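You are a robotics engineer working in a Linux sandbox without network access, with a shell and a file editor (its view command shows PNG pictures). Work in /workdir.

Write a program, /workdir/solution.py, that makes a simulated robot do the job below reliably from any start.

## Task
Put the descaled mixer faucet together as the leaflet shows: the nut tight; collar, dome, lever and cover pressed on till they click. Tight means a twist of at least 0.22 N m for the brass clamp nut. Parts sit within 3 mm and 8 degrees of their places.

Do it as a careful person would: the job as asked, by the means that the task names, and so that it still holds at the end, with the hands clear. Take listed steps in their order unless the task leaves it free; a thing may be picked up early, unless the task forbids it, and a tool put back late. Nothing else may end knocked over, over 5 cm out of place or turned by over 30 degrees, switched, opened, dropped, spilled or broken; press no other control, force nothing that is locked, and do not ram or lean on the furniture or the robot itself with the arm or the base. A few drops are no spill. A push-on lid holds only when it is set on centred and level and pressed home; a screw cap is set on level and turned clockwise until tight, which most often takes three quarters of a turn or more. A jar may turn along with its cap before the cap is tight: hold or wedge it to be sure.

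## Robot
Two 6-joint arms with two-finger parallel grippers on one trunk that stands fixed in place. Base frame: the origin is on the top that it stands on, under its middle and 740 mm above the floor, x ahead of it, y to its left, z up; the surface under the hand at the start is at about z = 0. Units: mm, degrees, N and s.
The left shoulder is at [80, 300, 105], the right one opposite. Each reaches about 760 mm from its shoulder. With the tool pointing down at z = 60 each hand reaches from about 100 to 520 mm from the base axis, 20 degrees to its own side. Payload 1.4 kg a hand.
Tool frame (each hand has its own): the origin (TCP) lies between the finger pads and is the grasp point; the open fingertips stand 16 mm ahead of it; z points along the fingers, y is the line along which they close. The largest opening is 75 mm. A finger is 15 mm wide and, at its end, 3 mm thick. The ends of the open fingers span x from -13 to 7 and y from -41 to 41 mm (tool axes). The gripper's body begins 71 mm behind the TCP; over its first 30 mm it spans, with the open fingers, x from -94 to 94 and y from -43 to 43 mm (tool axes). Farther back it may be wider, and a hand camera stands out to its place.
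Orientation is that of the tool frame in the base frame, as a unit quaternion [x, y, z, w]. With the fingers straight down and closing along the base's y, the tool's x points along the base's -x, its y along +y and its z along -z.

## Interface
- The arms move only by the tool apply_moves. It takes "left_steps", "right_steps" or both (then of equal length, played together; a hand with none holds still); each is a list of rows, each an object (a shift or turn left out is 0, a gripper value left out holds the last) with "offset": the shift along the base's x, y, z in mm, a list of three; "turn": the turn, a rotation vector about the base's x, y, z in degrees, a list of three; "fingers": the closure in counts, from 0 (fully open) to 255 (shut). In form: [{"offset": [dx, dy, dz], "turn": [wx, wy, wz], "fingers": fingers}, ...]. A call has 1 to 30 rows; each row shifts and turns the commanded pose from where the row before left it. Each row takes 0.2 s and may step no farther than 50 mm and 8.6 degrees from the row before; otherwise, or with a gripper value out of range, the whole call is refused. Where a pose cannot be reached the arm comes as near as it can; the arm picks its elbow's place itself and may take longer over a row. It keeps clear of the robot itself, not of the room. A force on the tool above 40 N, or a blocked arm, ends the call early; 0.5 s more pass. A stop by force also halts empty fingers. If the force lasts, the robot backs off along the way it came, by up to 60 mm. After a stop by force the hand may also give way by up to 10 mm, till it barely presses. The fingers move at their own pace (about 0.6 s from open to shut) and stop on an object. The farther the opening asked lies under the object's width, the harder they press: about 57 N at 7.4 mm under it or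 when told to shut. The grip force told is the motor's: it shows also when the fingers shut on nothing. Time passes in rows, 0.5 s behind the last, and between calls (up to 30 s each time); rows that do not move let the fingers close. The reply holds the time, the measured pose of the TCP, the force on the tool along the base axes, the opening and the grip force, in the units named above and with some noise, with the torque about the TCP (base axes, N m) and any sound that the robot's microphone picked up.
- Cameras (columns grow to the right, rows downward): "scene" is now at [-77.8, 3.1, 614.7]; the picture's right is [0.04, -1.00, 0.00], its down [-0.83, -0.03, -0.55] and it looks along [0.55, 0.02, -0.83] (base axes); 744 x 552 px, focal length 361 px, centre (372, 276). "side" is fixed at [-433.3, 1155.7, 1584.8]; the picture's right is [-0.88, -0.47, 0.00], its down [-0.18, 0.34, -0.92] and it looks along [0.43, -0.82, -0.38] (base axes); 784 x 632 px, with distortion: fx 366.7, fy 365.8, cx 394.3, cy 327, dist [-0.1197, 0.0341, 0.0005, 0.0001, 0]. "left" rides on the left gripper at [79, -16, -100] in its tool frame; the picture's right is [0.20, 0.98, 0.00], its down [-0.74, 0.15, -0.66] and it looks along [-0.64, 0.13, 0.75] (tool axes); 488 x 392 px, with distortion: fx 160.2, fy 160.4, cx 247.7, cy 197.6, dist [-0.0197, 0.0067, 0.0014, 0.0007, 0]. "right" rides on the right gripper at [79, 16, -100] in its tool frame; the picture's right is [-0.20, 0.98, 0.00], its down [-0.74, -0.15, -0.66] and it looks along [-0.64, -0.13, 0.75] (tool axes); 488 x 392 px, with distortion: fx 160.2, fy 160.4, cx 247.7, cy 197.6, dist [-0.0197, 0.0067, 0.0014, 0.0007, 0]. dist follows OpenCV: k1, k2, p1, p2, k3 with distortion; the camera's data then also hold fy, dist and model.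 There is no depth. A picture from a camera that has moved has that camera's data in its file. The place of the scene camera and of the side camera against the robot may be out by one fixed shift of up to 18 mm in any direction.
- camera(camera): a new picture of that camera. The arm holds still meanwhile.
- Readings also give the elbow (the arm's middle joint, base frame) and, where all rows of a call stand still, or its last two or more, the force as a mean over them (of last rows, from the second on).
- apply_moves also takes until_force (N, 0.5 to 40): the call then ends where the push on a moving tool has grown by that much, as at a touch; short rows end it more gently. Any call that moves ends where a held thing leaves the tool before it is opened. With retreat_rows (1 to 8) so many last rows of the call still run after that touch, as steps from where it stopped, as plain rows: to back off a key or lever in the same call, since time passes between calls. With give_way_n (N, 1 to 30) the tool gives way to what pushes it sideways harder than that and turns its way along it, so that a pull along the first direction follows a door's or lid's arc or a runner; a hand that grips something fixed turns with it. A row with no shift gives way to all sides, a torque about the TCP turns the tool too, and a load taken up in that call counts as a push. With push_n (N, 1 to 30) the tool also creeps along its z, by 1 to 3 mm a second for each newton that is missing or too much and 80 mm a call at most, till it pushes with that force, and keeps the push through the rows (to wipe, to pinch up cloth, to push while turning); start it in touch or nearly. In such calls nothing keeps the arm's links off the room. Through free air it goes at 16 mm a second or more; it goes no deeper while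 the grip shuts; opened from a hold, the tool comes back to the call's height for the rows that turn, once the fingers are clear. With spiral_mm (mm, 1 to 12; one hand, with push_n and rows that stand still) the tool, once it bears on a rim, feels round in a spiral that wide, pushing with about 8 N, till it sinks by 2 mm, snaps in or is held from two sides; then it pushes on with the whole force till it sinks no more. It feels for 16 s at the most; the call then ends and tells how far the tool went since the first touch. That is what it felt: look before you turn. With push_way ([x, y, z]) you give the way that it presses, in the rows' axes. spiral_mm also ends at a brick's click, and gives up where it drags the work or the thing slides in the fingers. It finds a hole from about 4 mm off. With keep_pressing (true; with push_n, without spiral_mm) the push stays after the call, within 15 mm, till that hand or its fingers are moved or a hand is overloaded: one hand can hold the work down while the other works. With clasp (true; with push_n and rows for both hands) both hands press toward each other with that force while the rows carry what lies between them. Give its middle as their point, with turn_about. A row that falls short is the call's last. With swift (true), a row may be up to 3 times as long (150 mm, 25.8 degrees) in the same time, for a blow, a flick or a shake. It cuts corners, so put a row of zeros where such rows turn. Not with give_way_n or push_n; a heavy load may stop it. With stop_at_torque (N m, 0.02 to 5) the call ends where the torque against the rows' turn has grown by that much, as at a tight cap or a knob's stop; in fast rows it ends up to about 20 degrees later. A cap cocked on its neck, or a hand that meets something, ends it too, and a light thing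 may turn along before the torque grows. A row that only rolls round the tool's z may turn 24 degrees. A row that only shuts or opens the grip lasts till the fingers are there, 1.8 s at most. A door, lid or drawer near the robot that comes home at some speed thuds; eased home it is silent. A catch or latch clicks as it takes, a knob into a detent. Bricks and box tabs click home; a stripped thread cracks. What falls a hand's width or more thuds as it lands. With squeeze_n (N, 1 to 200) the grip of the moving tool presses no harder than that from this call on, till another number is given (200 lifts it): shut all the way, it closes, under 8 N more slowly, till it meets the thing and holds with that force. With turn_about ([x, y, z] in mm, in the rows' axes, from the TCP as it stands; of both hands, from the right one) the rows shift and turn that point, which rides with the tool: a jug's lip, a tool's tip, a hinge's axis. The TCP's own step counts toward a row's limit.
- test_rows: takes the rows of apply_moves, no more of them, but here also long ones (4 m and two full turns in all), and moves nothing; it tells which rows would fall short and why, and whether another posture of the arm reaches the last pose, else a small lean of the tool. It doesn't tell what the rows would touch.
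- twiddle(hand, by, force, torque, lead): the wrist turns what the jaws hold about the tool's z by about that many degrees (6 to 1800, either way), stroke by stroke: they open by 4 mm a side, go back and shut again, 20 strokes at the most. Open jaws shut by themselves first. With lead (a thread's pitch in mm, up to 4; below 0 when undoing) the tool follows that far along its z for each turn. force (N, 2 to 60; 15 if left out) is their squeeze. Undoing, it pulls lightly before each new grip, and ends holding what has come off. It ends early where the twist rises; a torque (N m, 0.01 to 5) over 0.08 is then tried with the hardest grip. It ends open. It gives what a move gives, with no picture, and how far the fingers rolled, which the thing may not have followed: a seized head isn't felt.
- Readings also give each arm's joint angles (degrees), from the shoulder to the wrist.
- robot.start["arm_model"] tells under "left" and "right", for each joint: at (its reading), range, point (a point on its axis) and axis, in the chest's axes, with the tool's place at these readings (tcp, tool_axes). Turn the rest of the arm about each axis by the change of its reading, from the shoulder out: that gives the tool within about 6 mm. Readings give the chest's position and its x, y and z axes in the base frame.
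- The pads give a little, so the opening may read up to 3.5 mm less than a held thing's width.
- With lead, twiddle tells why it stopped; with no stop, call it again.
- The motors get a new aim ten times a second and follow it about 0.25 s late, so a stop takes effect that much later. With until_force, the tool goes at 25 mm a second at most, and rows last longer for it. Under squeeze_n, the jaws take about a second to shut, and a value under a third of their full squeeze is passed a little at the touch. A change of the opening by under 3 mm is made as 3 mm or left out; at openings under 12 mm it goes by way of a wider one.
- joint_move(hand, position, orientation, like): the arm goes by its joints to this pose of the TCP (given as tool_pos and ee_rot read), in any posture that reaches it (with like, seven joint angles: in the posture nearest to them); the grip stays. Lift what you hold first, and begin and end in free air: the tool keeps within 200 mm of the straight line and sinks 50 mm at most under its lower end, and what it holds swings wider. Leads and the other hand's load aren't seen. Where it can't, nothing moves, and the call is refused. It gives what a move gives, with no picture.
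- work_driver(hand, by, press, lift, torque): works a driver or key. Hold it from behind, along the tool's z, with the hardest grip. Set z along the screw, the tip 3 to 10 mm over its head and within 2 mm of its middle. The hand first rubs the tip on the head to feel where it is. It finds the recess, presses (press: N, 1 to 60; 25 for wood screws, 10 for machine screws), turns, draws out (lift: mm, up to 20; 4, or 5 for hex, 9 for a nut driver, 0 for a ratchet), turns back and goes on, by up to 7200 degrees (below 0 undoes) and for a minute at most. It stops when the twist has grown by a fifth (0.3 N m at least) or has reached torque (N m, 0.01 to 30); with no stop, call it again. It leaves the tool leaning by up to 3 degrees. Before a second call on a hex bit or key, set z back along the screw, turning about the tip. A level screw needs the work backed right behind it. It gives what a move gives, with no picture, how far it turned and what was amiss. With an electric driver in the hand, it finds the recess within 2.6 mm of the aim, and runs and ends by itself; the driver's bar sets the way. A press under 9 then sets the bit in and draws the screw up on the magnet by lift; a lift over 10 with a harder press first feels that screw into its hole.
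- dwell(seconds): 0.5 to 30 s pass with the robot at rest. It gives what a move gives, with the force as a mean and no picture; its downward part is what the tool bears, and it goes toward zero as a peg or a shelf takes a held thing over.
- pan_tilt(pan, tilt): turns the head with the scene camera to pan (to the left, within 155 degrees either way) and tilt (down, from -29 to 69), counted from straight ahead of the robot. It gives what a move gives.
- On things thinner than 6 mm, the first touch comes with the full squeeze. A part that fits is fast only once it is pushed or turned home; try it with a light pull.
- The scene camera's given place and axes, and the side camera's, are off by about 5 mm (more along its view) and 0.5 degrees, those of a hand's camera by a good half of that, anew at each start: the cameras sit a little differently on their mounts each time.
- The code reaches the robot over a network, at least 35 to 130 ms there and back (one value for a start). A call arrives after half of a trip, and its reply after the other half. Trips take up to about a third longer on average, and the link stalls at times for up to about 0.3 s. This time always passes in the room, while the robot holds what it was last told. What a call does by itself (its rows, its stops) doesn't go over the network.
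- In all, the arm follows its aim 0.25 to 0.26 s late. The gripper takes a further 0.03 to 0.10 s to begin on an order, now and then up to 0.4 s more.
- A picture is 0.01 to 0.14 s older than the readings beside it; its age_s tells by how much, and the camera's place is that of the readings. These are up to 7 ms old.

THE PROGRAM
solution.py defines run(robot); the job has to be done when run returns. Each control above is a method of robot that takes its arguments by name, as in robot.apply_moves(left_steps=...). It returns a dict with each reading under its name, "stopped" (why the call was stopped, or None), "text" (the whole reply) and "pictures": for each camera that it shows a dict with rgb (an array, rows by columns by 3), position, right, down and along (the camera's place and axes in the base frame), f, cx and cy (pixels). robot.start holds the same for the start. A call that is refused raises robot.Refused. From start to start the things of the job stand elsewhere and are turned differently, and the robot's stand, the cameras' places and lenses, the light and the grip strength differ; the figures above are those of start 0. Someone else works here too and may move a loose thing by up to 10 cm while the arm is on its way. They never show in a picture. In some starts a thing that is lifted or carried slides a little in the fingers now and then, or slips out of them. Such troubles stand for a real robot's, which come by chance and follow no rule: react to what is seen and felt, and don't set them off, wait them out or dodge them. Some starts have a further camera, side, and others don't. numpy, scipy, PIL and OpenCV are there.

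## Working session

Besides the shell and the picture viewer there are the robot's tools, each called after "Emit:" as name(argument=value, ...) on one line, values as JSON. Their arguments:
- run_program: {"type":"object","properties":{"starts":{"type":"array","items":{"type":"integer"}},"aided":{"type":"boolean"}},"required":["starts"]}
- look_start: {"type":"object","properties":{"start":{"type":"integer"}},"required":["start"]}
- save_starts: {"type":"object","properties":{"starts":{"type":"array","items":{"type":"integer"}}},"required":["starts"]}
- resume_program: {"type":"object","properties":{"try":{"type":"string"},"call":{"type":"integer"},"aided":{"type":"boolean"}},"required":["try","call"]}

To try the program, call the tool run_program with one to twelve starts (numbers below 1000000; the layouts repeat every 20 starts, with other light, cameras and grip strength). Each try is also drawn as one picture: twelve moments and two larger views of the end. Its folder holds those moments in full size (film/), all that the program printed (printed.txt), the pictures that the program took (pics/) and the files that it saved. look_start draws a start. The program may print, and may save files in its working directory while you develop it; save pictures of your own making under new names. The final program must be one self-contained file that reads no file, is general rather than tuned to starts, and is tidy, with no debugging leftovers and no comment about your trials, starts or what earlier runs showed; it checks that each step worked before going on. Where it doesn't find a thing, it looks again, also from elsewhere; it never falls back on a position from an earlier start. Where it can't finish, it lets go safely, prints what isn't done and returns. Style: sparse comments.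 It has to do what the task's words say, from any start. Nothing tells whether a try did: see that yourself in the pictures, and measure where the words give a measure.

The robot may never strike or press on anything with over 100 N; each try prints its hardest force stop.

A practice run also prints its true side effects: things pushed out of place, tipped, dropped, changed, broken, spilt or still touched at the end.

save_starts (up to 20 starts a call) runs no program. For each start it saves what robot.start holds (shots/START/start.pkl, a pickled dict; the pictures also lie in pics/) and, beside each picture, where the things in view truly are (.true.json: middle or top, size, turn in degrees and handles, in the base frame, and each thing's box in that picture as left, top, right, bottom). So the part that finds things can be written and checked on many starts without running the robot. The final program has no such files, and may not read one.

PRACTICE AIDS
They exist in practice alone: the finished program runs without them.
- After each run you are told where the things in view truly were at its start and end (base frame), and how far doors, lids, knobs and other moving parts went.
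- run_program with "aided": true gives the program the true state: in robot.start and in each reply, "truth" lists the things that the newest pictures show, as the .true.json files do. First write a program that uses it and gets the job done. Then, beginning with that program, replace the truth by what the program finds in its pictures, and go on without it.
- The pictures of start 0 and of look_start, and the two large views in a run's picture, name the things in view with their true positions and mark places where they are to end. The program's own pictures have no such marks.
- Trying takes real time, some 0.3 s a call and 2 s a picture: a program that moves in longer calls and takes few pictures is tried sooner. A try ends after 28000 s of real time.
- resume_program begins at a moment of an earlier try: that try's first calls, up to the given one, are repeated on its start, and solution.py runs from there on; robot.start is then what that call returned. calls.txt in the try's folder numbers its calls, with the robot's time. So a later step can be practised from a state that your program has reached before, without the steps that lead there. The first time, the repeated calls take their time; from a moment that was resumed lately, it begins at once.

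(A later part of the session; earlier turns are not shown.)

```bash
cd /workdir && cat src/d_seeing.py
```

```text
# ---------------------------------------------------------------- seeing

OPPONENT = np.array([[0.33, 0.33, 0.33], [0.7, 0, -0.7], [-0.6, 1.2, -0.6]])
# How far beside an outline its edges are sought in each round, in pixels.
FINE = (6, 4, 2.5, 2)
COARSE = (24, 12, 6, 3, 2)
# The share of an outline that meets edges by chance.
CHANCE = 0.25


class Thing:
    """A frame that hangs on a parent frame; six filter states tell how it may be off."""

    def __init__(self, world, name, shape=(), parent=None, T=np.eye(4), spread=(0, 0)):
        self.world, self.name, self.shape, self.parent, self.T = world, name, list(shape), parent, T
        self.states = world.enrol(self)
        self.present = True
        self.doubt(spread)

    def pose(self):
        return self.T if self.parent is None else self.parent.pose() @ self.T

    def own_twists(self):
        T = self.pose()
        turn = np.radians(T[:3, :3])
        return np.block([[T[:3, :3], np.cross(T[:3, 3], turn.T).T], [np.zeros((3, 3)), turn]])

    def twists(self):
        """How each state moves this frame: shift at the origin and turn, in the base axes."""
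        twists = np.zeros((6, len(self.world.cov))) if self.parent is None else self.parent.twists()
        twists[:, self.states] = self.own_twists()
        return twists

    def correct(self, step):
        self.T = self.T @ nudge(step)

    def doubt(self, spread):
        spread = np.repeat(spread, 6 // len(spread))
        self.world.cov[self.states, self.states] += np.diag(np.square(spread))

    def put(self, parent, pose, spread):
        self.parent, self.T, self.present = parent, pose if parent is None else inverse(parent.pose()) @ pose, True
        self.world.cov[self.states], self.world.cov[:, self.states] = 0, 0
        self.doubt(spread)

    def holds(self, points, margin):
        local = carry(inverse(self.pose()), points)
        return any(piece.solid and piece.holds(local, margin).any() for piece in self.shape)


def strength(fall, look):
    """How clearly a fall of colour across an edge suits the edge's look."""
    return np.where(look.any(-1), (fall * look).sum(-1), np.linalg.norm(fall @ OPPONENT.T, axis=-1))


def belief(g):
    g = np.maximum(g, 0) ** 2
    return g / (g + 0.08 ** 2)


class Shot:
    def __init__(self, picture, camera):
        self.camera, self.rgb, self.blurred, self.met = camera, picture["rgb"], {}, {}
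        self.f = np.array([picture["f"], picture.get("fy", picture["f"])])
        self.centre = np.array([picture["cx"], picture["cy"]]) - 0.5
        self.dist = np.array(picture.get("dist", [0] * 5), float)

    def project(self, points, camera):
        C = carry(inverse(camera), points)
        depth = np.maximum(C[..., 2], 1e-3)
        a, b = C[..., 0] / depth, C[..., 1] / depth
        k1, k2, p1, p2 = self.dist[:4]
        r2 = np.minimum(a * a + b * b, 6.0)
        radial = 1 + r2 * (k1 + k2 * r2)
        u = a * radial + 2 * p1 * a * b + p2 * (r2 + 2 * a * a)
        v = b * radial + 2 * p2 * a * b + p1 * (r2 + 2 * b * b)
        return np.stack([u, v], -1) * self.f + self.centre

    def shows(self, uv, margin=3):
        return ((uv > margin) & (uv < np.array(self.rgb.shape[1::-1]) - 1 - margin)).all(-1)

    def sample(self, uv, scale):
        if scale not in self.blurred:
            self.blurred[scale] = cv2.GaussianBlur(self.rgb.astype(np.float32), (0, 0), 0.6 * scale)
        where = np.clip(uv, -9, 9999).astype(np.float32)
        return cv2.remap(self.blurred[scale], where, None, cv2.INTER_LINEAR, borderMode=cv2.BORDER_REPLICATE)

    def trace(self, shape, T, camera, blockers, margin=3):
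        """The visible edges of a shape at T: points, pixels, outward normals in the picture, looks, pieces."""
        edges = edges_of(shape, carry(inverse(T), camera[:3, 3]))
        points = carry(T, edges[:, :3])
        keep = self.shows(self.project(points, camera), margin)
        for pieces, back in blockers:
            eye, local = carry(back, camera[:3, 3]), carry(back, points)
            for piece in pieces:
                if piece.solid and keep.any():
                    keep[keep] = ~piece.hides(eye, local[keep])
        edges, points = edges[keep], points[keep]
        uv = self.project(points, camera)
        along, outward = (self.project(points + 0.3 * edges[:, k:k + 3] @ T[:3, :3].T, camera) - uv for k in (3, 6))
        normal = unit(along)[:, ::-1] * [1, -1]
        return points, uv, normal * np.where((outward * normal).sum(1) < 0, -1, 1)[:, None], edges[:, 9:12], edges[:, 12]

    def steps(self, uv, normal, look, reach):
        """The three strongest colour steps along each normal: offsets and weights."""
        scale = max(1, reach / 6)
        s = np.arange(-reach / scale - 1.5, reach / scale + 1.6, 0.5)
        tangent = normal[:, ::-1] * [1, -1]
        line = uv[:, None] + scale * s[:, None] * normal[:, None]
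        colours = sum(self.sample(line + k * scale * tangent[:, None], scale) for k in (-1.2, 0, 1.2)) / 3
        g = strength((colours[:, :-3] - colours[:, 3:]) / (colours.mean((1, 2), keepdims=True) + 25), look[:, None])
        before, at, after = g[:, :-2], g[:, 1:-1], g[:, 2:]
        peak = np.where((at > before) & (at >= after) & (at > 0), at, 0)
        offset = scale * (s[2:-3] + 0.25 + 0.25 * (before - after) / np.minimum(before - 2 * at + after, -1e-6))
        best = np.argsort(-peak, axis=1)[:, :3]
        peak = np.take_along_axis(peak, best, 1)
        return np.where(peak > 0, np.take_along_axis(offset, best, 1), 0), belief(peak)

    def scan(self, shape, T, camera, shifts, scale):
        """The best score of a shape's outline over these shifts from T, and the pose that has it."""
        points, _, normal, look, _ = self.trace(shape, T, camera, [(shape, inverse(T))], -60)
        if len(points) < 12:
            return 0, T
        uv = self.project(points + shifts[:, None], camera)
        inner, outer = (self.sample(uv + k * scale * normal, scale) for k in (-0.8, 0.8))
        met = belief(0.7 * strength((inner - outer) / ((inner + outer).mean(-1, keepdims=True) / 2 + 25), look))
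        scores = ((met - CHANCE) * self.shows(uv)).sum(1)
        return scores.max(), frame(shifts[scores.argmax()]) @ T

    def search(self, shape, centre, span, pitch, yaws=(0,)):
        """Likely poses of a shape that stands within the span of the centre, the best first."""
        camera, tile, found = self.camera.pose(), 7 * pitch, []
        shifts, span = lattice(-tile, tile, -tile, tile, 0, 0, pitch), max(span - tile, 0)
        for place in lattice(-span, span, -span, span, 0, 0, 2 * tile) + centre:
            if self.shows(self.project(place, camera), -40):
                found += [self.scan(shape, upright(*place, yaw), camera, shifts, max(1, pitch / 3)) for yaw in yaws]
        return [pose for score, pose in sorted(found, key=lambda entry: -entry[0]) if score > 2]

    def best(self, shape, poses, shifts, count):
        camera = self.camera.pose()
        scans = [self.scan(shape, pose, camera, shifts, 1) for pose in poses]
        return [pose for _, pose in sorted(scans, key=lambda entry: -entry[0])[:count]]

    def rib_pose(self, shape, pose):
        """The pose turned so that its rib lies on red; if none shows, so that the rib is hidden."""
        camera, poses = self.camera.pose(), [pose @ upright(yaw=turn) for turn in range(0, 360, 4)]
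        eyes = [carry(inverse(turned), camera[:3, 3]) for turned in poses]
        shown = ~np.array([np.any([piece.hides(eye, RIB) for piece in shape if isinstance(piece, Tube)], 0) for eye in eyes])
        colours = self.sample(self.project(np.array([carry(turned, RIB) for turned in poses]), camera), 1)
        red = colours @ RED / (colours.mean(-1) + 25)
        scores = (np.maximum(red - max(np.median(red[shown]), 0) - 0.05, 0) * shown).sum(1)
        if scores.max() > 0.15:
            return poses[scores.argmax()]
        return pose if shown[0].mean() < 0.5 else pose @ upright(yaw=bearing(-eyes[0]))


class World:
    SURPRISE = 40

    def __init__(self):
        self.things, self.cov = [], np.zeros((0, 0))

    def enrol(self, thing):
        self.things.append(thing)
        self.cov = np.pad(self.cov, (0, 6))
        return slice(len(self.cov) - 6, len(self.cov))

    def save(self):
        return self.cov.copy(), [(thing.parent, thing.T, thing.present) for thing in self.things]

    def restore(self, saved):
        self.cov = saved[0].copy()
        for thing, state in zip(self.things, saved[1]):
            thing.parent, thing.T, thing.present = state

    def blockers(self, shot):
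        return [(t.shape, inverse(t.pose())) for t in self.things if t.present and t.shape and t is not shot.camera]

    def measure(self, shots, things, reach):
        """Per thing in view: how the states move its edges, and where colour steps lie beside them."""
        for shot in shots:
            blockers, camera, sway = self.blockers(shot), shot.camera.pose(), shot.camera.twists()
            for thing in things:
                edges = shot.trace(thing.shape, thing.pose(), camera, blockers)
                # Edges that may look like anything mislead a wide search.
                points, uv, normal, look, pieces = (column[edges[3].any(1) | (reach < 10)] for column in edges)
                if len(points) >= 6:
                    drift = (shot.project(points[:, None] + 0.1 * np.eye(3), camera) - uv[:, None]) / 0.1
                    pull = (drift * normal[:, None]).sum(2)
                    rows = np.hstack([pull, np.cross(points, pull)]) @ (thing.twists() - sway)
                    # Blur swells or shrinks the whole outline, and each piece may differ a little from its model.
                    swell = (pieces[:, None] == np.unique(pieces)) * np.linalg.norm(pull, axis=1, keepdims=True)
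                    yield (rows, *shot.steps(uv, normal, look, reach), 0.25 * np.c_[np.ones(len(uv)), swell])

    def apply(self, step):
        for thing in self.things:
            if step[thing.states].any():
                thing.correct(step[thing.states])

    def fit(self, shots, things, reaches, start=0):
        """Updates the filter, beginning the start's step away from what it expects.

        Gives the share of the outlines that was met, their number of points, and how unlikely the change was.
        """
        n = len(self.cov)
        moved = np.zeros(n) + start
        self.apply(moved)
        for reach in reaches:
            found = list(self.measure(shots, things, reach))
            if not found:
                return 0, 0, 0
            rows, offsets, weights, swells = zip(*found)
            offsets, weights, swells = np.vstack(offsets), np.vstack(weights), block_diag(*swells)
            rows, prior = np.hstack([np.vstack(rows), swells]), block_diag(self.cov, np.eye(swells.shape[1]))
            used, past, step = rows.any(0), np.pad(moved, (0, swells.shape[1])), np.zeros(len(prior))
            H, P = rows[:, used], prior[np.ix_(used, used)]
            for width in np.geomspace(0.7 * reach, max(0.45, 0.2 * reach), 6):
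                share = weights * np.exp(-0.5 * ((offsets - (rows @ step)[:, None]) / width) ** 2)
                share /= (share.sum(1, keepdims=True) + 0.15) * max(width, 1.0) ** 2
                information = H.T @ (H * share.sum(1, keepdims=True))
                gain = np.linalg.inv(np.eye(len(P)) + information @ P)
                pull = gain @ (H.T @ (share * offsets).sum(1) + information @ past[used])
                step = prior[:, used] @ pull - past
            moved += step[:n]
            self.apply(step[:n])
        cov = (prior - prior[:, used] @ gain @ information @ prior[used])[:n, :n]
        self.cov = (cov + cov.T) / 2
        met = (weights * np.exp(-0.5 * ((offsets - (rows @ step)[:, None]) / 0.7) ** 2)).max(1)
        return met.sum() / max(len(met), 24), len(met), pull @ P @ pull

    def match(self, shots, things, floor, guesses=(), reaches=FINE, mover=None, anew=None, sure=0, allowed=lambda: True):
        """Fits from where the things are expected and from each guess at the mover's pose; keeps the best fit.

        With anew, its doubt, the mover may also have been moved there, if the share sure is met.
        Gives the share met, 0 if under the floor.
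        """
        before, mover = self.save(), mover or things[0]
        best, trials = (0, 0, before), [(guess, reaches, anew) for guess in guesses if anew]
        if mover.present:
            trials.append((mover.pose(), FINE, None))
            trials += [(guess, reaches, None) for guess in guesses if apart(guess, mover.pose())[0] < 25]
        for guess, rounds, doubt in trials:
            if doubt:
                mover.put(mover.parent, guess, doubt)
            start, shift = np.zeros(len(self.cov)), inverse(mover.pose()) @ guess
            start[mover.states] = np.r_[shift[:3, 3], rotvec(shift[:3, :3])]
            met, points, surprise = self.fit(shots, things, rounds, start)
            evidence = points * (met - CHANCE - (self.SURPRISE if doubt else surprise) / 400)
            if met >= (sure if doubt else floor) and surprise < self.SURPRISE and evidence > best[0] and allowed():
                best = (evidence, met, self.save())
            self.restore(before)
        self.restore(best[2])
        return best[1]
```

```bash
cd /workdir && cat src/e_arm.py; cat dev/z_dev.py dev/main1.py dev/main8.py dev/t30.py
```

```text
# ---------------------------------------------------------------- moving

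JOINTS = [0, 1, 3, 4, 5, 6]
WRIST = 3
STIFFNESS = np.radians([80, 80, 80, 10, 10, 10])


class Linkage(Thing):
    """An arm's six joints; its states are the errors of their readings."""

    def __init__(self, world, model, chest):
        self.rest, self.range = np.array(model["at"])[JOINTS], np.array(model["range"])[JOINTS]
        self.points, self.axes = np.array(model["point"])[JOINTS] + chest, unit(np.array(model["axis"])[JOINTS])
        self.end = frame(np.array(model["tcp"]) + chest, Rotation.from_matrix(np.array(model["tool_axes"]).T).as_matrix())
        self.q = self.rest
        root = Thing(world, "root", spread=(2, 2, 0.7, 0.1, 0.1, 0.1))
        super().__init__(world, "joints", parent=root, T=np.zeros(6), spread=(1.5, 0.9, 0.7, 2.8, 2.5, 2))

    def forward(self, q):
        """The tool's pose, and the tool's shift and turn for a degree of each joint."""
        T, axes, points = np.eye(4), [], []
        for axis, point, angle in zip(self.axes, self.points, q - self.rest):
            axes.append(T[:3, :3] @ axis)
            points.append(carry(T, point))
            turn = rot(axis * angle)
            T = T @ frame(point - turn @ point, turn)
        T = T @ self.end
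        return T, np.vstack([np.radians(np.cross(axes, T[:3, 3] - np.array(points))).T, np.array(axes).T])

    def solve(self, T, q):
        for _ in range(30):
            at, jacobian = self.forward(q)
            miss = np.r_[T[:3, 3] - at[:3, 3], rotvec(T[:3, :3] @ at[:3, :3].T)]
            if abs(miss).max() < 0.005:
                return q
            step = np.linalg.solve(jacobian.T @ jacobian + 1e-4 * np.eye(6), jacobian.T @ miss)
            q = q + step / max(1.0, abs(step).max() / 20)
        return None

    def margin(self, q):
        return -np.inf if q is None else np.minimum(q - self.range[:, 0], self.range[:, 1] - q).min()

    def pose(self):
        return self.parent.pose() @ self.forward(self.q + self.T)[0]

    def own_twists(self):
        T, jacobian = self.forward(self.q + self.T)
        turn = np.radians(jacobian[3:])
        return np.vstack([jacobian[:3] + np.cross(T[:3, 3], turn.T).T, turn])

    def correct(self, step):
        self.T = self.T + step


def viewpoint(picture):
    axes = np.array([picture["right"], picture["down"], picture["along"]]).T
    return frame(picture["position"], Rotation.from_matrix(axes).as_matrix())


class Arm:
    WOBBLE = np.array([0.7, 0.7, 0.7, 0.22, 0.22, 0.22])

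    def __init__(self, robot, world, side):
        self.robot, self.world, self.side, self.sign = robot, world, side, 1 if side == "left" else -1
        self.links = Linkage(world, robot.start["arm_model"][side], np.array(robot.start["chest position"]))
        self.tool = Thing(world, "tool", parent=self.links, spread=self.WOBBLE)
        self.palm = Thing(world, "palm", parent=self.tool, T=frame(PAD))
        self.home = leaning([290, 320 * self.sign, 210], 0, 20)
        self.read(robot.start)
        self.mount = inverse(self.links.pose()) @ viewpoint(robot.start["pictures"][side])
        self.camera = Thing(world, "camera", [Hull(box(-16, 16, -16, 16, -28, 2))], self.tool, self.mount, (2.6, 0.3))
        self.command, self.way, self.seen_from, self.clicked = self.links.q, np.zeros(6), self.links.pose(), False
        # Per joint: the bias and the half width of its dead band.
        self.play = np.c_[np.zeros(6), [0.5, 1.3, 1.15, 1.2, 0.75, 0.7]]
        self.play_cov = np.tile(np.diag([0.3, 0.05]), (6, 1, 1))

    def find_fingertips(self, shots):
        """Tells the camera's place on its mount from the open fingers, which alone are dark in all these pictures."""
        shot = Shot(dict(self.robot.start["pictures"][self.side], rgb=np.max([shot.rgb for shot in shots], 0)), self.camera)
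        whole, ys = self.tool.shape, self.opening / 2 * np.array([1, -1])
        self.tool.shape = [finger(FINGERTIP, y, look=DARK, spacing=1.2, floor=-3) for y in ys]
        self.world.match([shot], [self.tool], 0.6, [self.pose()], (9, 5, 3, 2))
        self.tool.shape = whole

    def read(self, reply):
        self.reply = reply
        told = {name: np.array(reply[f"{self.side}_{name}"])
                for name in ("tool_pos", "joint angles", "opening", "ft_force", "moment")}
        q = told["joint angles"][JOINTS]
        T, jacobian = self.links.forward(q)
        self.links.q = q + np.linalg.pinv(jacobian[:3]) @ (told["tool_pos"] - T[:3, 3])
        self.opening, self.force, self.moment = float(told["opening"]), told["ft_force"], told["moment"]
        ys = max(self.opening, 0.1) / 2 * np.array([1, -1])
        self.tool.shape = [finger(FINGER, y, swell=1.5) for y in ys] + [Hull(box(-85, 10, -50, 50, -160, -68))]

    def shoot(self):
        """A picture. What the joints' errors don't explain fades as the arm moves on."""
        picture = self.robot.camera(camera=self.side)["pictures"][self.side]
        q = self.links.solve(viewpoint(picture) @ inverse(self.mount), self.links.q)
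        self.links.q = self.links.q if q is None else q
        distance, angle = apart(self.links.pose(), self.seen_from)
        kept, states = 0.97 * np.exp(-distance / 150 - angle / 40), self.tool.states
        self.tool.T = nudge(kept * np.r_[self.tool.T[:3, 3], rotvec(self.tool.T[:3, :3])])
        self.world.cov[states] *= kept
        self.world.cov[:, states] *= kept
        self.tool.doubt(self.WOBBLE * np.sqrt(1 - kept ** 2))
        self.seen_from = self.links.pose()
        return Shot(picture, self.camera)

    def joints_for(self, pose):
        """The readings at which the tool truly has this pose, or None."""
        near = self.links.rest + [self.radial(pose[:3, 3]), 0, 0, -20, 0, 0]
        q = self.links.solve(inverse(self.links.parent.pose()) @ pose @ inverse(self.tool.T), near)
        return None if q is None else q - self.links.T

    def eased(self, pose):
        """The pose, leaned outward about the pads as far as keeps the wrist off its stop."""
        pads, axis = carry(pose, PAD), rot([0, 0, self.radial(pose[:3, 3])]) @ [0, -1, 0]
        for _ in range(8):
            q = self.joints_for(pose)
            lack = 12 if q is None else q[WRIST] + 3 - self.links.range[WRIST, 1]
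            if lack < 0.3:
                break
            pose = frame(pads, rot(lack / 2.5 * axis)) @ frame(-pads) @ pose
        return pose

    def pose(self):
        return self.tool.pose()

    def radial(self, p):
        return bearing(np.asarray(p)[:2] - self.links.points[0, :2])

    def room(self, *poses):
        """The least distance of a joint from its stop, over these poses."""
        return min(self.links.margin(self.joints_for(pose)) for pose in poses)

    def bulk(self, opening):
        """Points in the tool frame that fill the fingers, and the rest of the hand."""
        sections = np.array(FINGER)[::-1]
        fingers = []
        for z in np.linspace(15.5, -71, 9):
            x0, x1, depth = (np.interp(z, sections[:, 0], sections[:, k]) for k in (1, 2, 3))
            fingers += [lattice(x0, x1, s * opening / 2, s * (opening / 2 + depth), z, z) for s in (1, -1)]
        camera = carry(self.camera.T, lattice(-15, 15, -15, 15, -28, 2))
        stalk = np.linspace(self.camera.T[:3, 3], [-15, 0, -140], 9)
        housing = [lattice(-95, 10, -46, 46, -101, -70), lattice(-76, -14, -31, 31, -200, -101)]
        return np.vstack(fingers), np.vstack([*housing, camera, stalk])

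    def rows(self, commands):
        rows, before = [], self.links.forward(self.command)[0]
        for q in commands:
            T = self.links.forward(q)[0]
            rows.append((T[:3, 3] - before[:3, 3], rotvec(T[:3, :3] @ before[:3, :3].T)))
            before = T
        return rows

    def would_reach(self, poses):
        path = [self.joints_for(self.eased(pose)) for pose in poses]
        if any(q is None for q in path):
            return False
        rows = [{"offset": list(shift), "turn": list(turn)} for shift, turn in self.rows(path)]
        return "every row is in reach" in self.robot.test_rows(**{self.side + "_steps": rows})["text"]

    def send(self, rows, **options):
        """Plays the rows. Gives whether they ran to their end."""
        for first in range(0, len(rows), 30):
            self.read(self.robot.apply_moves(**{self.side + "_steps": rows[first:first + 30]}, **options))
            for sound in re.findall("snap|click|pop", "".join(re.findall("heard:.*", self.reply["text"]))):
                self.clicked = sound != "pop"
            if self.reply["stopped"] or "out of reach" in self.reply["text"]:
                return False
        return True

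    def command_joints(self, commands, rest=3, **options):
        rows = []
        for shift, turn in self.rows(commands):
            n = int(max(np.linalg.norm(shift) / 49, np.linalg.norm(turn) / 8.5)) + 1
            rows += [{"offset": list(shift / n), "turn": list(turn / n)}] * n
        finished = self.send(rows + [{}] * rest, **options)
        self.command = np.array(commands[-1])
        if not finished:
            self.rebase()
        if "left the tool" in str(self.reply["stopped"]):
            raise Setback(f"the {self.side} hand lost what it held")
        return finished

    def rebase(self):
        """After a stop, the robot goes on from where the arm stands."""
        self.command, self.way = self.links.q, np.zeros(6)
        self.play[:, 0] = 0
        self.play_cov[:, 0, 0] += 1

    def follow(self, path, free=True, **options):
        """Takes the joints along the path, leading each by its dead band. Free moves teach the bands."""
        at, command, commands = self.links.q.copy(), self.command, []
        moved, travel = np.zeros(6, bool), abs(path[-1] - self.links.q).max()
        for q in path:
            moving = abs(q - at) > 0.06
            self.way, at = np.where(moving, np.sign(q - at), self.way), np.where(moving, q, at)
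            command = np.where(moving, q + self.play[:, 0] + self.way * self.play[:, 1], command)
            commands.append(np.clip(command, *(self.links.range + [0.3, -0.3]).T))
            moved |= moving
        finished = self.command_joints(commands, **options)
        if free and self.reply["stopped"]:
            raise Setback(f"the {self.side} hand met something")
        if free and finished:
            self.learn(at, moved & (command == commands[-1]), travel)
        return finished

    def learn(self, aim, moved, travel):
        self.play_cov[:, 0, 0] += 0.003 + min(0.2, (travel / 60) ** 2)
        self.play_cov[:, 1, 1] += 0.001 + min(0.05, (travel / 150) ** 2)
        if abs(aim - self.links.q).max() > 6:
            self.rebase()
            return
        for j in np.flatnonzero(moved):
            h, cov, miss = np.array([1, self.way[j]]), self.play_cov[j], aim[j] - self.links.q[j]
            cov[0, 0] += max(0, abs(miss) - 0.8) ** 2
            gain = cov @ h / (h @ cov @ h + 0.03)
            self.play[j] = np.clip(self.play[j] + gain * miss, [-5, 0.2], [5, 2.5])
            cov -= np.outer(gain, h @ cov)

    def line(self, poses, step):
        """Joint readings along straight lines through the poses."""
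        path, start = [], self.pose()
        for end in poses:
            distance, angle = apart(start, end)
            for k in np.linspace(0, 1, int(max(distance / step, angle / min(6, step / 2))) + 2)[1:]:
                path.append(self.joints_for(self.eased(blend(start, end, k))))
                if path[-1] is None:
                    raise Setback(f"the {self.side} hand can't get there")
            start = end
        return path

    def move(self, *poses, step=28, **options):
        return self.follow(self.line(poses, step), **options)

    def settle(self, pose, within=0.6, step=8, plumb=0.5):
        """Moves to the pose again until the pads are near enough; plumb weighs their miss in height."""
        for _ in range(5):
            self.move(pose, step=step)
            if np.linalg.norm((carry(self.pose(), PAD) - carry(pose, PAD)) * [1, 1, plumb]) < within:
                break

    def push(self, point, force):
        """Presses straight down at the point by winding up the joints' springs."""
        jacobian = self.links.forward(self.links.q + self.links.T)[1]
        down = -force * UP
        moment = np.cross(point - self.pose()[:3, 3], down) / 1000
        wind = (np.degrees(jacobian[:3].T @ down) / 1000 + jacobian[3:].T @ moment) / STIFFNESS
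        self.way = np.clip(wind / 0.5, -1, 1)
        goal = np.clip(self.links.q + self.play[:, 0] + wind + self.way * self.play[:, 1], *(self.links.range + [0.3, -0.3]).T)
        return self.command_joints(np.linspace(self.command, goal, 4)[1:], rest=2)

    def grip(self, opening, squeeze=200):
        self.send([{"fingers": float(np.clip(255 * (1 - opening / 75), 0, 255))}], squeeze_n=squeeze)


# ================= development only
import pickle, time, traceback, os
np.set_printoptions(precision=1, suppress=True, linewidth=220)
DEV = dict(n=0, job=None, log=None, truth={}, calls=[], t0=time.time())
def truth_pose(t):
    n=t['name']; T=upright(t['centre'][0],t['centre'][1],t['foot_top_z'][0],t['yaw']-90)
    return T@upright({'swivel spout':-70.5,'mixer lever':-33,'blue mixer cartridge':-1.5}.get(n,0))
class Recorder:
    def __init__(s, robot): s._r=robot; s.start=robot.start; s.Refused=robot.Refused; s.note(robot.start)
    def note(s, r):
        if r.get('truth'):
            for n in {t['name'] for t in r['truth']}:
                new=[t for t in r['truth'] if t['name']==n]; old=DEV['truth'].get(n,[])
                if 'ring' in n and len(new)==1 and old: old=sorted(old,key=lambda t:np.linalg.norm(np.subtract(t['centre'],new[0]['centre'])))[-1:]; new+=[t for t in old if t['centre']!=new[0]['centre']]
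                DEV['truth'][n]=new
    def __getattr__(s, name):
        def call(**kw):
            r=getattr(s._r,name)(**kw); s.note(r)
            DEV['calls'].append((name,kw,{k:(v if k!='pictures' else {c:dict(p,rgb=cv2.imencode('.png',p['rgb'])[1]) for c,p in v.items() if name=='camera'}) for k,v in r.items()}))
            if name not in('test_rows','camera'):
                extra=[l for l in r['text'].split('\n') if l.strip() and 'joints allow' not in l and not l.startswith(('left_','right_','chest','head pan','time','stops so far'))]
                if r.get('stopped') or extra: say('   ',name,'stopped:',r.get('stopped'),'|',' '.join(extra)[:260])
            return r
        return call
def say(*a): print(*a,file=DEV['log'],flush=True)
def overlay(shot,things,sc=2):
    w=shot.camera.world; B=w.blockers(shot); im=(255*(shot.rgb/255.)**.8).astype(np.uint8); C=shot.camera.pose()
    im=cv2.resize(im,None,fx=sc,fy=sc,interpolation=cv2.INTER_CUBIC)
    for t in things:
        for u in np.round((shot.trace(t.shape,t.pose(),C,B)[1]+.5)*sc-.5).astype(int): im[u[1],u[0]]=(255,0,255) if t.parent is None else (0,255,255)
    return im[::-1,::-1]
def true_of(thing):
    ts=[t for n,l in DEV['truth'].items() if thing.name in n for t in l]
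    return min(ts,key=lambda t:np.linalg.norm(truth_pose(t)[:3,3]-thing.pose()[:3,3])) if ts else None
def short(n): return {'white glide ring':'WR','black seal ring':'BR','faucet body':'body'}.get(n,n[:4])
def note(tag,part=None,shots=None,**kw):
    job=DEV['job']; s=f"[{DEV.get('base',0)+len(DEV['calls'])}] {tag}"
    if part is not None:
        near=job.body.present and np.hypot(*job.standing(part)[:2,3])<40
        T=job.standing(part) if near else part.pose(); s+=f" {short(part.name)} {'on' if near else 'at'} {T[:3,3]} t{tilt(T):.1f} y{bearing(T[:3,0]):.1f}"
        if part.parent is not None and part.parent.name=='palm' and shots:
            x=inverse(frame(PAD))@part.parent.T; s+=f" palm {x[:3,3].round().astype(int)}{rotvec(x[:3,:3]).round().astype(int)}"
        t=true_of(part)
        if t and shots:
            P=truth_pose(t)
            if near and 'faucet body' in DEV['truth']: P=inverse(truth_pose(DEV['truth']['faucet body'][0]))@P
            s+=f" TRUE {P[:3,3].round().astype(int)} t{t['tilt']} y{bearing(P[:3,0]):.0f}"
    if shots:
        for x in shots:
            s+=' |'
            for t,v in getattr(x,'met',{}).items():
                if v or t is part or t is job.body: s+=f" {short(t.name)}{v:.2f}".replace('0.','.')
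                if part is None and v and true_of(t):
                    P=truth_pose(true_of(t)); d=np.r_[t.pose()[:3,3]-P[:3,3],wrap(bearing(t.pose()[:3,0])-bearing(P[:3,0]))].round().astype(int)
                    s+='('+','.join(map(str,d[:3 if hasattr(t,'kind') and t.kind.turn is None else 4]))+')'
        DEV['n']+=1; s+=f" #{DEV['n']}"
        cv2.imwrite(f"v{DEV['n']:03d}.jpg",np.hstack([overlay(x,[t for t in job.world.things if t.present and t.shape and t.name not in('tool','camera','prop')]) for x in shots])[:,:,::-1],[1,92])
    say(s,*[f"{k}={np.round(v,2 if abs(np.asarray(v)).max()<1 else 1) if not isinstance(v,str) else v}" for k,v in kw.items()])
def checkpoint(job,name):
    w=job.world; ix={id(t):k for k,t in enumerate(w.things)}
    plain=lambda o:{k:v for k,v in vars(o).items() if isinstance(v,(np.ndarray,float,int,bool,str)) and k not in('cloud','gape')}
    st=dict(cov=w.cov,things=[(None if t.parent is None else ix[id(t.parent)],plain(t)) for t in w.things],arms=[plain(a) for a in job.arms],job=(job.arms.index(job.worker),job.heading,job.lean,job.taken),start=DEV['start'],truth=DEV['truth'])
    pickle.dump(st,open(f"ck_{name}.pkl",'wb')); say('CHECKPOINT',name,'call',DEV.get('base',0)+len(DEV['calls']),'cpu',round(time.process_time()))
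def resume(robot,path):
    st=pickle.load(open('/workdir/runs/'+path,'rb')); DEV['start']=robot.start=st['start']; DEV['truth']=st['truth']; job=DEV['job']=Job(robot); w=job.world; w.cov=st['cov']
    for t,(p,d) in zip(w.things,st['things']): vars(t).update(d); t.parent=None if p is None else w.things[p]
    r=robot.dwell(seconds=0.5); k,job.heading,job.lean,job.taken=st['job']; job.worker=job.arms[k]
    for a,d in zip(job.arms,st['arms']): vars(a).update(d); a.read(r)
    for p in job.parts:
        if p.parent is not None: p.shape=p.kind.shape()
    return job
def run(robot):
    DEV['log']=open('log.txt','w'); rec=Recorder(robot)
    try:
        DEV['start']=dict(robot.start); RES=globals().get('RESUME')
        if RES: DEV['base']=RES[1]
        job=DEV['job']=resume(rec,RES[0]) if RES else Job(rec); main(job)
    except Exception:
        say(traceback.format_exc()); print(traceback.format_exc()[-150:])
    say('wall',round(time.time()-DEV['t0']),'cpu',round(time.process_time()))
    pickle.dump((DEV['start'],DEV['calls']),open('calls.pkl','wb'))
def main(job): job.work()
def main(job):
    s=int(os.getcwd().split('start')[-1]); rng=np.random.default_rng(s); job.survey(); job.watch=lambda z:None
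    for part in job.parts[1:2]+job.parts[2:3]+job.parts[4:]:
        try:
            job.pick(part); arm=job.worker; start=arm.pose(); goal=job.target(part,part.kind.hover)
            k=rng.choice([0,0,rng.uniform(0,.6)]); via=blend(start,goal,k); z=goal[2,3] if k else rng.uniform(start[2,3]+50,goal[2,3])
            job.travel(arm,raised(via,z-via[2,3])); at=part.pose()
            arm.grip(min(75,arm.opening+5)); job.lay(part,part.kind.lies); part.present=False; arm.grip(75)
            for sw in ((0,30,-30),(45,-45)):
                job.go_and_see(arm,at[:2,3],sw); shot=job.look(arm,job.anchors); checkpoint(job,f'd{len(DEV["calls"])}')
            t=true_of(part); say('DROP',short(part.name),'from',at[:3,3].round(),'moved',(np.array(t['centre'])-at[:3,3])[:2].round(),'z',t['centre'][2],'tilt',t['tilt'],'call',len(DEV['calls']))
            job.withdraw(arm)
        except Setback as e:
            say('SETBACK',e); job.worker.grip(75)
            if job.held(job.worker): job.lay(part,part.kind.lies); part.present=False
"""t30.py RUN...: finds dropped parts in the recorded views of main8; also looks for each part that is not there."""
import sys,glob,pickle,time,re; sys.path.insert(0,'/workdir/dev')
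import replay; G=replay.load(); globals().update(G)
DEV['log']=open('/dev/null','w')
def states(run):
    st,calls=pickle.load(open(f'/workdir/runs/{run}/calls.pkl','rb'))
    for f in sorted(glob.glob(f'/workdir/runs/{run}/ck_d*.pkl'),key=lambda f:int(f.split('_d')[-1][:-4])):
        n=int(f.split('_d')[-1][:-4]); last=next(c[2] for c in calls[n-1::-1] if 'left_tool_pos' in c[2])
        class R:
            def dwell(s,**k): return last
        job=resume(R(),f[len('/workdir/runs/'):]); ck=pickle.load(open(f,'rb'))
        for t,(p,d) in zip(job.world.things,ck['things']): vars(t).update(d)
        name,kw,r=calls[n-1]; pic=dict(r['pictures'][kw['camera']]); pic['rgb']=cv2.imdecode(pic['rgb'],1)
        arm=next(a for a in job.arms if a.side==kw['camera'])
        yield n,job,Shot(pic,arm.camera),[p for p in job.parts if p.astray][-1],r.get('truth') or []
if __name__=='__main__':
  for run in sys.argv[1:]:
    ims=[]
    for n,job,shot,part,truth in states(run):
        last=part.pose()[:2,3]; ts=[t for t in truth if part.name in t['name']]; t=min(ts,key=lambda t:np.linalg.norm(t['centre'][:2]-last)) if ts else None
        tr=job.trays[part.kind.tray]; tt=true_of(tr); off=(tr.pose()-truth_pose(tt))[:2,3] if tt else 0
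        t0=time.time(); met=job.locate(shot,part,last,150); dt=time.time()-t0
        s=f"{run[-3:]} {n} {short(part.name)} met {met:.2f} {dt:.0f}s"
        if t:
            c=carry(part.pose(),[0,0,part.kind.top/2]); s+=f" true z{t['centre'][2]:.0f} t{min(t['tilt'],180-t['tilt']) if 'ring' in part.name else t['tilt']}"
            if met: s+=f" | z{c[2]:.1f} t{tilt(part.pose()):.0f}"+(f" dxy{c[:2]-t['centre'][:2]-off}" if not part.kind.prop else '')
        im=overlay(shot,[part] if met else []); u=shot.project(np.array(t['centre'] if t else [*last,0.]),shot.camera.pose()); u=np.clip((np.array([488,392])-u)*2,90,[886,694]).astype(int)
        im=np.ascontiguousarray(im[u[1]-90:u[1]+90,u[0]-90:u[0]+90,::-1]); cv2.putText(im,f"{run[-3:]} {n}",(3,14),0,.5,(0,0,255),1); ims.append(im)
        print(s,flush=True)
    ims+=[0*ims[0]]*(-len(ims)%8); cv2.imwrite(f'/tmp/d{run[-3:]}.png',np.vstack([np.hstack(ims[k:k+8]) for k in range(0,len(ims),8)]))
```

```bash
cd /workdir && ls runs | tail -20; ls -la /tmp/d3*.png; python - <<'E'
import cv2,numpy as np,glob
ims=[cv2.imread(f) for f in sorted(glob.glob('/tmp/d3*.png'))]
print([i.shape for i in ims])
cv2.imwrite('/tmp/a.png',np.vstack(ims[:3])); cv2.imwrite('/tmp/b.png',np.vstack(ims[3:]))
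E
```

```text
032_start283
032_start284
033_start300
033_start301
033_start302
033_start303
033_start305
033_start306
re_012_start12
re_012_start5
re_017_start0
re_023_start0
re_024_start0
re_026_start108
re_028_start212
re_028_start217
re_028_start220
re_028_start222
re_031_start259
re_x
-rw-r--r-- 1 agent agent 856604 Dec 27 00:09 /tmp/d300.png
-rw-r--r-- 1 agent agent 620611 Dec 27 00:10 /tmp/d301.png
-rw-r--r-- 1 agent agent 536750 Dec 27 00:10 /tmp/d302.png
-rw-r--r-- 1 agent agent 712192 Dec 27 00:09 /tmp/d303.png
-rw-r--r-- 1 agent agent 648877 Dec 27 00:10 /tmp/d305.png
-rw-r--r-- 1 agent agent 746276 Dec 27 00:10 /tmp/d306.png
[(540, 1440, 3), (360, 1440, 3), (360, 1440, 3), (360, 1440, 3), (360, 1440, 3), (540, 1440, 3)]
```

View /tmp/a.png

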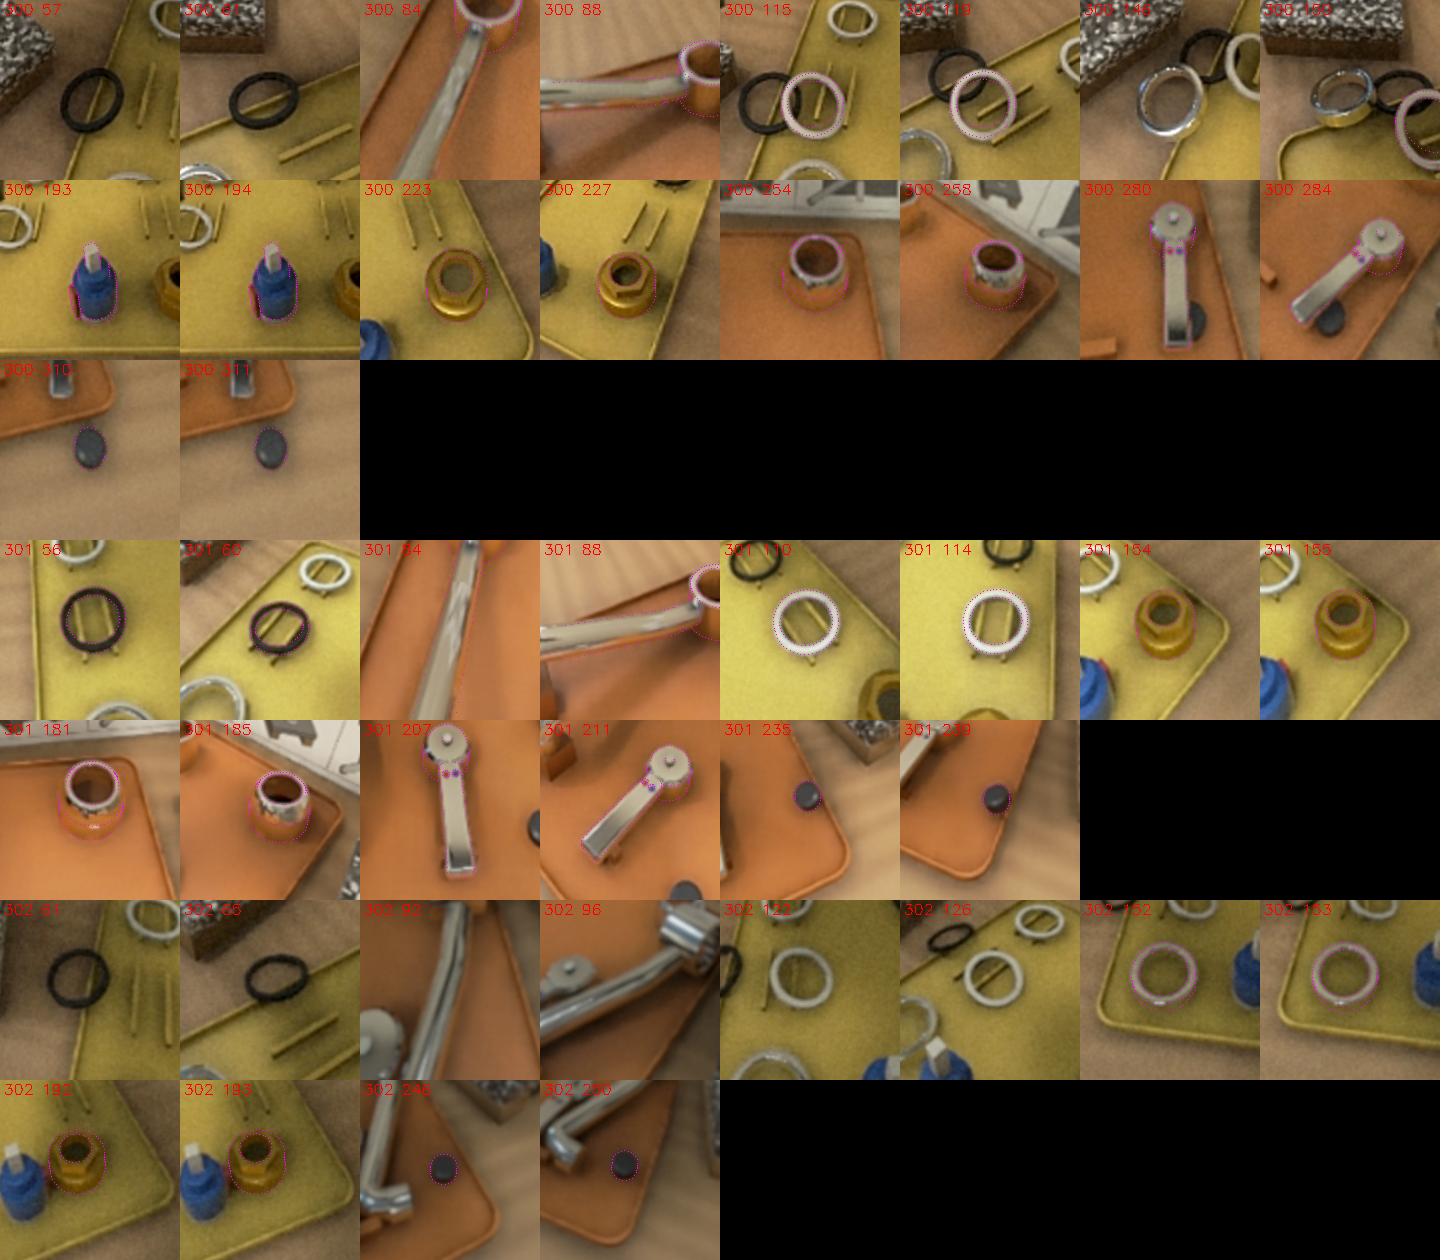

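```bash
cd /workdir && cat dev/sub.py dev/replay.py; cat runs/032_start277/printed.txt | head -20; cat runs/032_start283/printed.txt | head; cat runs/032_start273/printed.txt | head -4; grep -h DROP runs/033_*/log.txt | awk '{print $2,$(NF-5),$(NF-4),$(NF-3),$(NF-2)}' | sort | paste -sd'|'
```

```text
def sub(p,*pairs):
    s=open(p).read()
    for a,b in pairs:
        if isinstance(a,tuple):
            i=s.index(a[0]); j=s.index(a[1],i); s=s[:i]+b+s[j:]
        else:
            assert s.count(a)==1,(p,a,s.count(a)); s=s.replace(a,b)
    open(p,'w').write(s)
"""replay.py RUN MAIN: runs the current sources open-loop on the recorded replies of a run."""
import sys,glob,os,pickle,cv2,numpy as np
class Replay:
    class Refused(Exception): pass
    def __init__(s,run): s.start,s.calls=pickle.load(open(f'/workdir/runs/{run}/calls.pkl','rb')); s.k=0
    def __getattr__(s,name):
        kind=lambda n,kw:(n,'fingers' in str(kw),tuple(k for k in kw if 'steps' in k),kw.get('camera'))
        def call(**kw):
            if name=='test_rows':
                if s.calls[s.k][0]!=name: return {'text':'every row is in reach'}
            else:
                while s.calls[s.k][0]=='test_rows': s.k+=1
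                want=kind(name,kw)
                if kind(*s.calls[s.k][:2])!=want:
                    if name=='apply_moves' and not want[1]: return s.last
                    while kind(*s.calls[s.k][:2])!=want: s.k+=1
            n,_,r=s.calls[s.k]; s.k+=1
            r=dict(r,pictures={c:dict(p,rgb=cv2.imdecode(p['rgb'],1)) for c,p in r.get('pictures',{}).items()})
            if 'left_tool_pos' in r: s.last=r
            return r
        return call
def load(main=None):
    G={}
    for f in sorted(glob.glob('/workdir/src/[a-y]_*.py'))+['/workdir/dev/z_dev.py']+([f'/workdir/dev/{main}.py'] if main else []): exec(compile(open(f).read(),f,'exec'),G)
    return G
if __name__=='__main__':
    for run in sys.argv[2:]:
        G=load(sys.argv[1]); d=f'/workdir/runs/re_{run}'; os.makedirs(d,exist_ok=True); os.chdir(d); G['run'](Replay(run))
Setback: the grip missed the black seal ring.
Setback: the right hand lost what it held.
Setback: the collar does not seat.
Setback: the collar is not where it was.
Setback: the collar is not where it was.
Setback: the collar is not where it was.
Setback: the collar is not where it was.
Setback: the collar is not where it was.
Setback: the collar is not where it was.
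Setback: the collar is not where it was.
Stopped: the collar is not where it was. Not done: collar, cartridge, nut, dome, lever, cover.
Setback: the grip missed the black seal ring.
Setback: the black seal ring is not where it was.
Setback: the right hand lost what it held.
Setback: the left hand met something.
The faucet is put together.
Setback: the right hand lost what it held.
Setback: the grip missed the black seal ring.
Setback: the grip missed the black seal ring.
Setback: the grip missed the black seal ring.
BR z 11.0 tilt 160|BR z 14.0 tilt 154|BR z 14.0 tilt 155|BR z 15.0 tilt 0|BR z 15.0 tilt 0|BR z 15.0 tilt 0|WR z 11.0 tilt 162|WR z 13.0 tilt 15|WR z 15.0 tilt 0|WR z 15.0 tilt 0|WR z 15.0 tilt 0|WR z 15.0 tilt 19|cart z 41.0 tilt 0|cart z 41.0 tilt 0|cart z 41.0 tilt 0|coll z 10.0 tilt 0|coll z 10.0 tilt 0|coll z 10.0 tilt 0|coll z 10.0 tilt 0|coll z 15.0 tilt 20|cove z 10.0 tilt 0|cove z 10.0 tilt 0|cove z 10.0 tilt 0|cove z 13.0 tilt 24|cove z 6.0 tilt 0|dome z 21.0 tilt 0|dome z 21.0 tilt 0|dome z 21.0 tilt 0|dome z 21.0 tilt 0|dome z 23.0 tilt 13|leve z 16.0 tilt 0|leve z 20.0 tilt 0|leve z 20.0 tilt 0|leve z 20.0 tilt 0|leve z 20.0 tilt 0|nut z 18.0 tilt 0|nut z 18.0 tilt 0|nut z 18.0 tilt 0|nut z 18.0 tilt 0|nut z 18.0 tilt 0|spou z 24.0 tilt 171|spou z 24.0 tilt 90|spou z 39.0 tilt 0|spou z 39.0 tilt 0|spou z 39.0 tilt 0|spou z 39.0 tilt 0
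```

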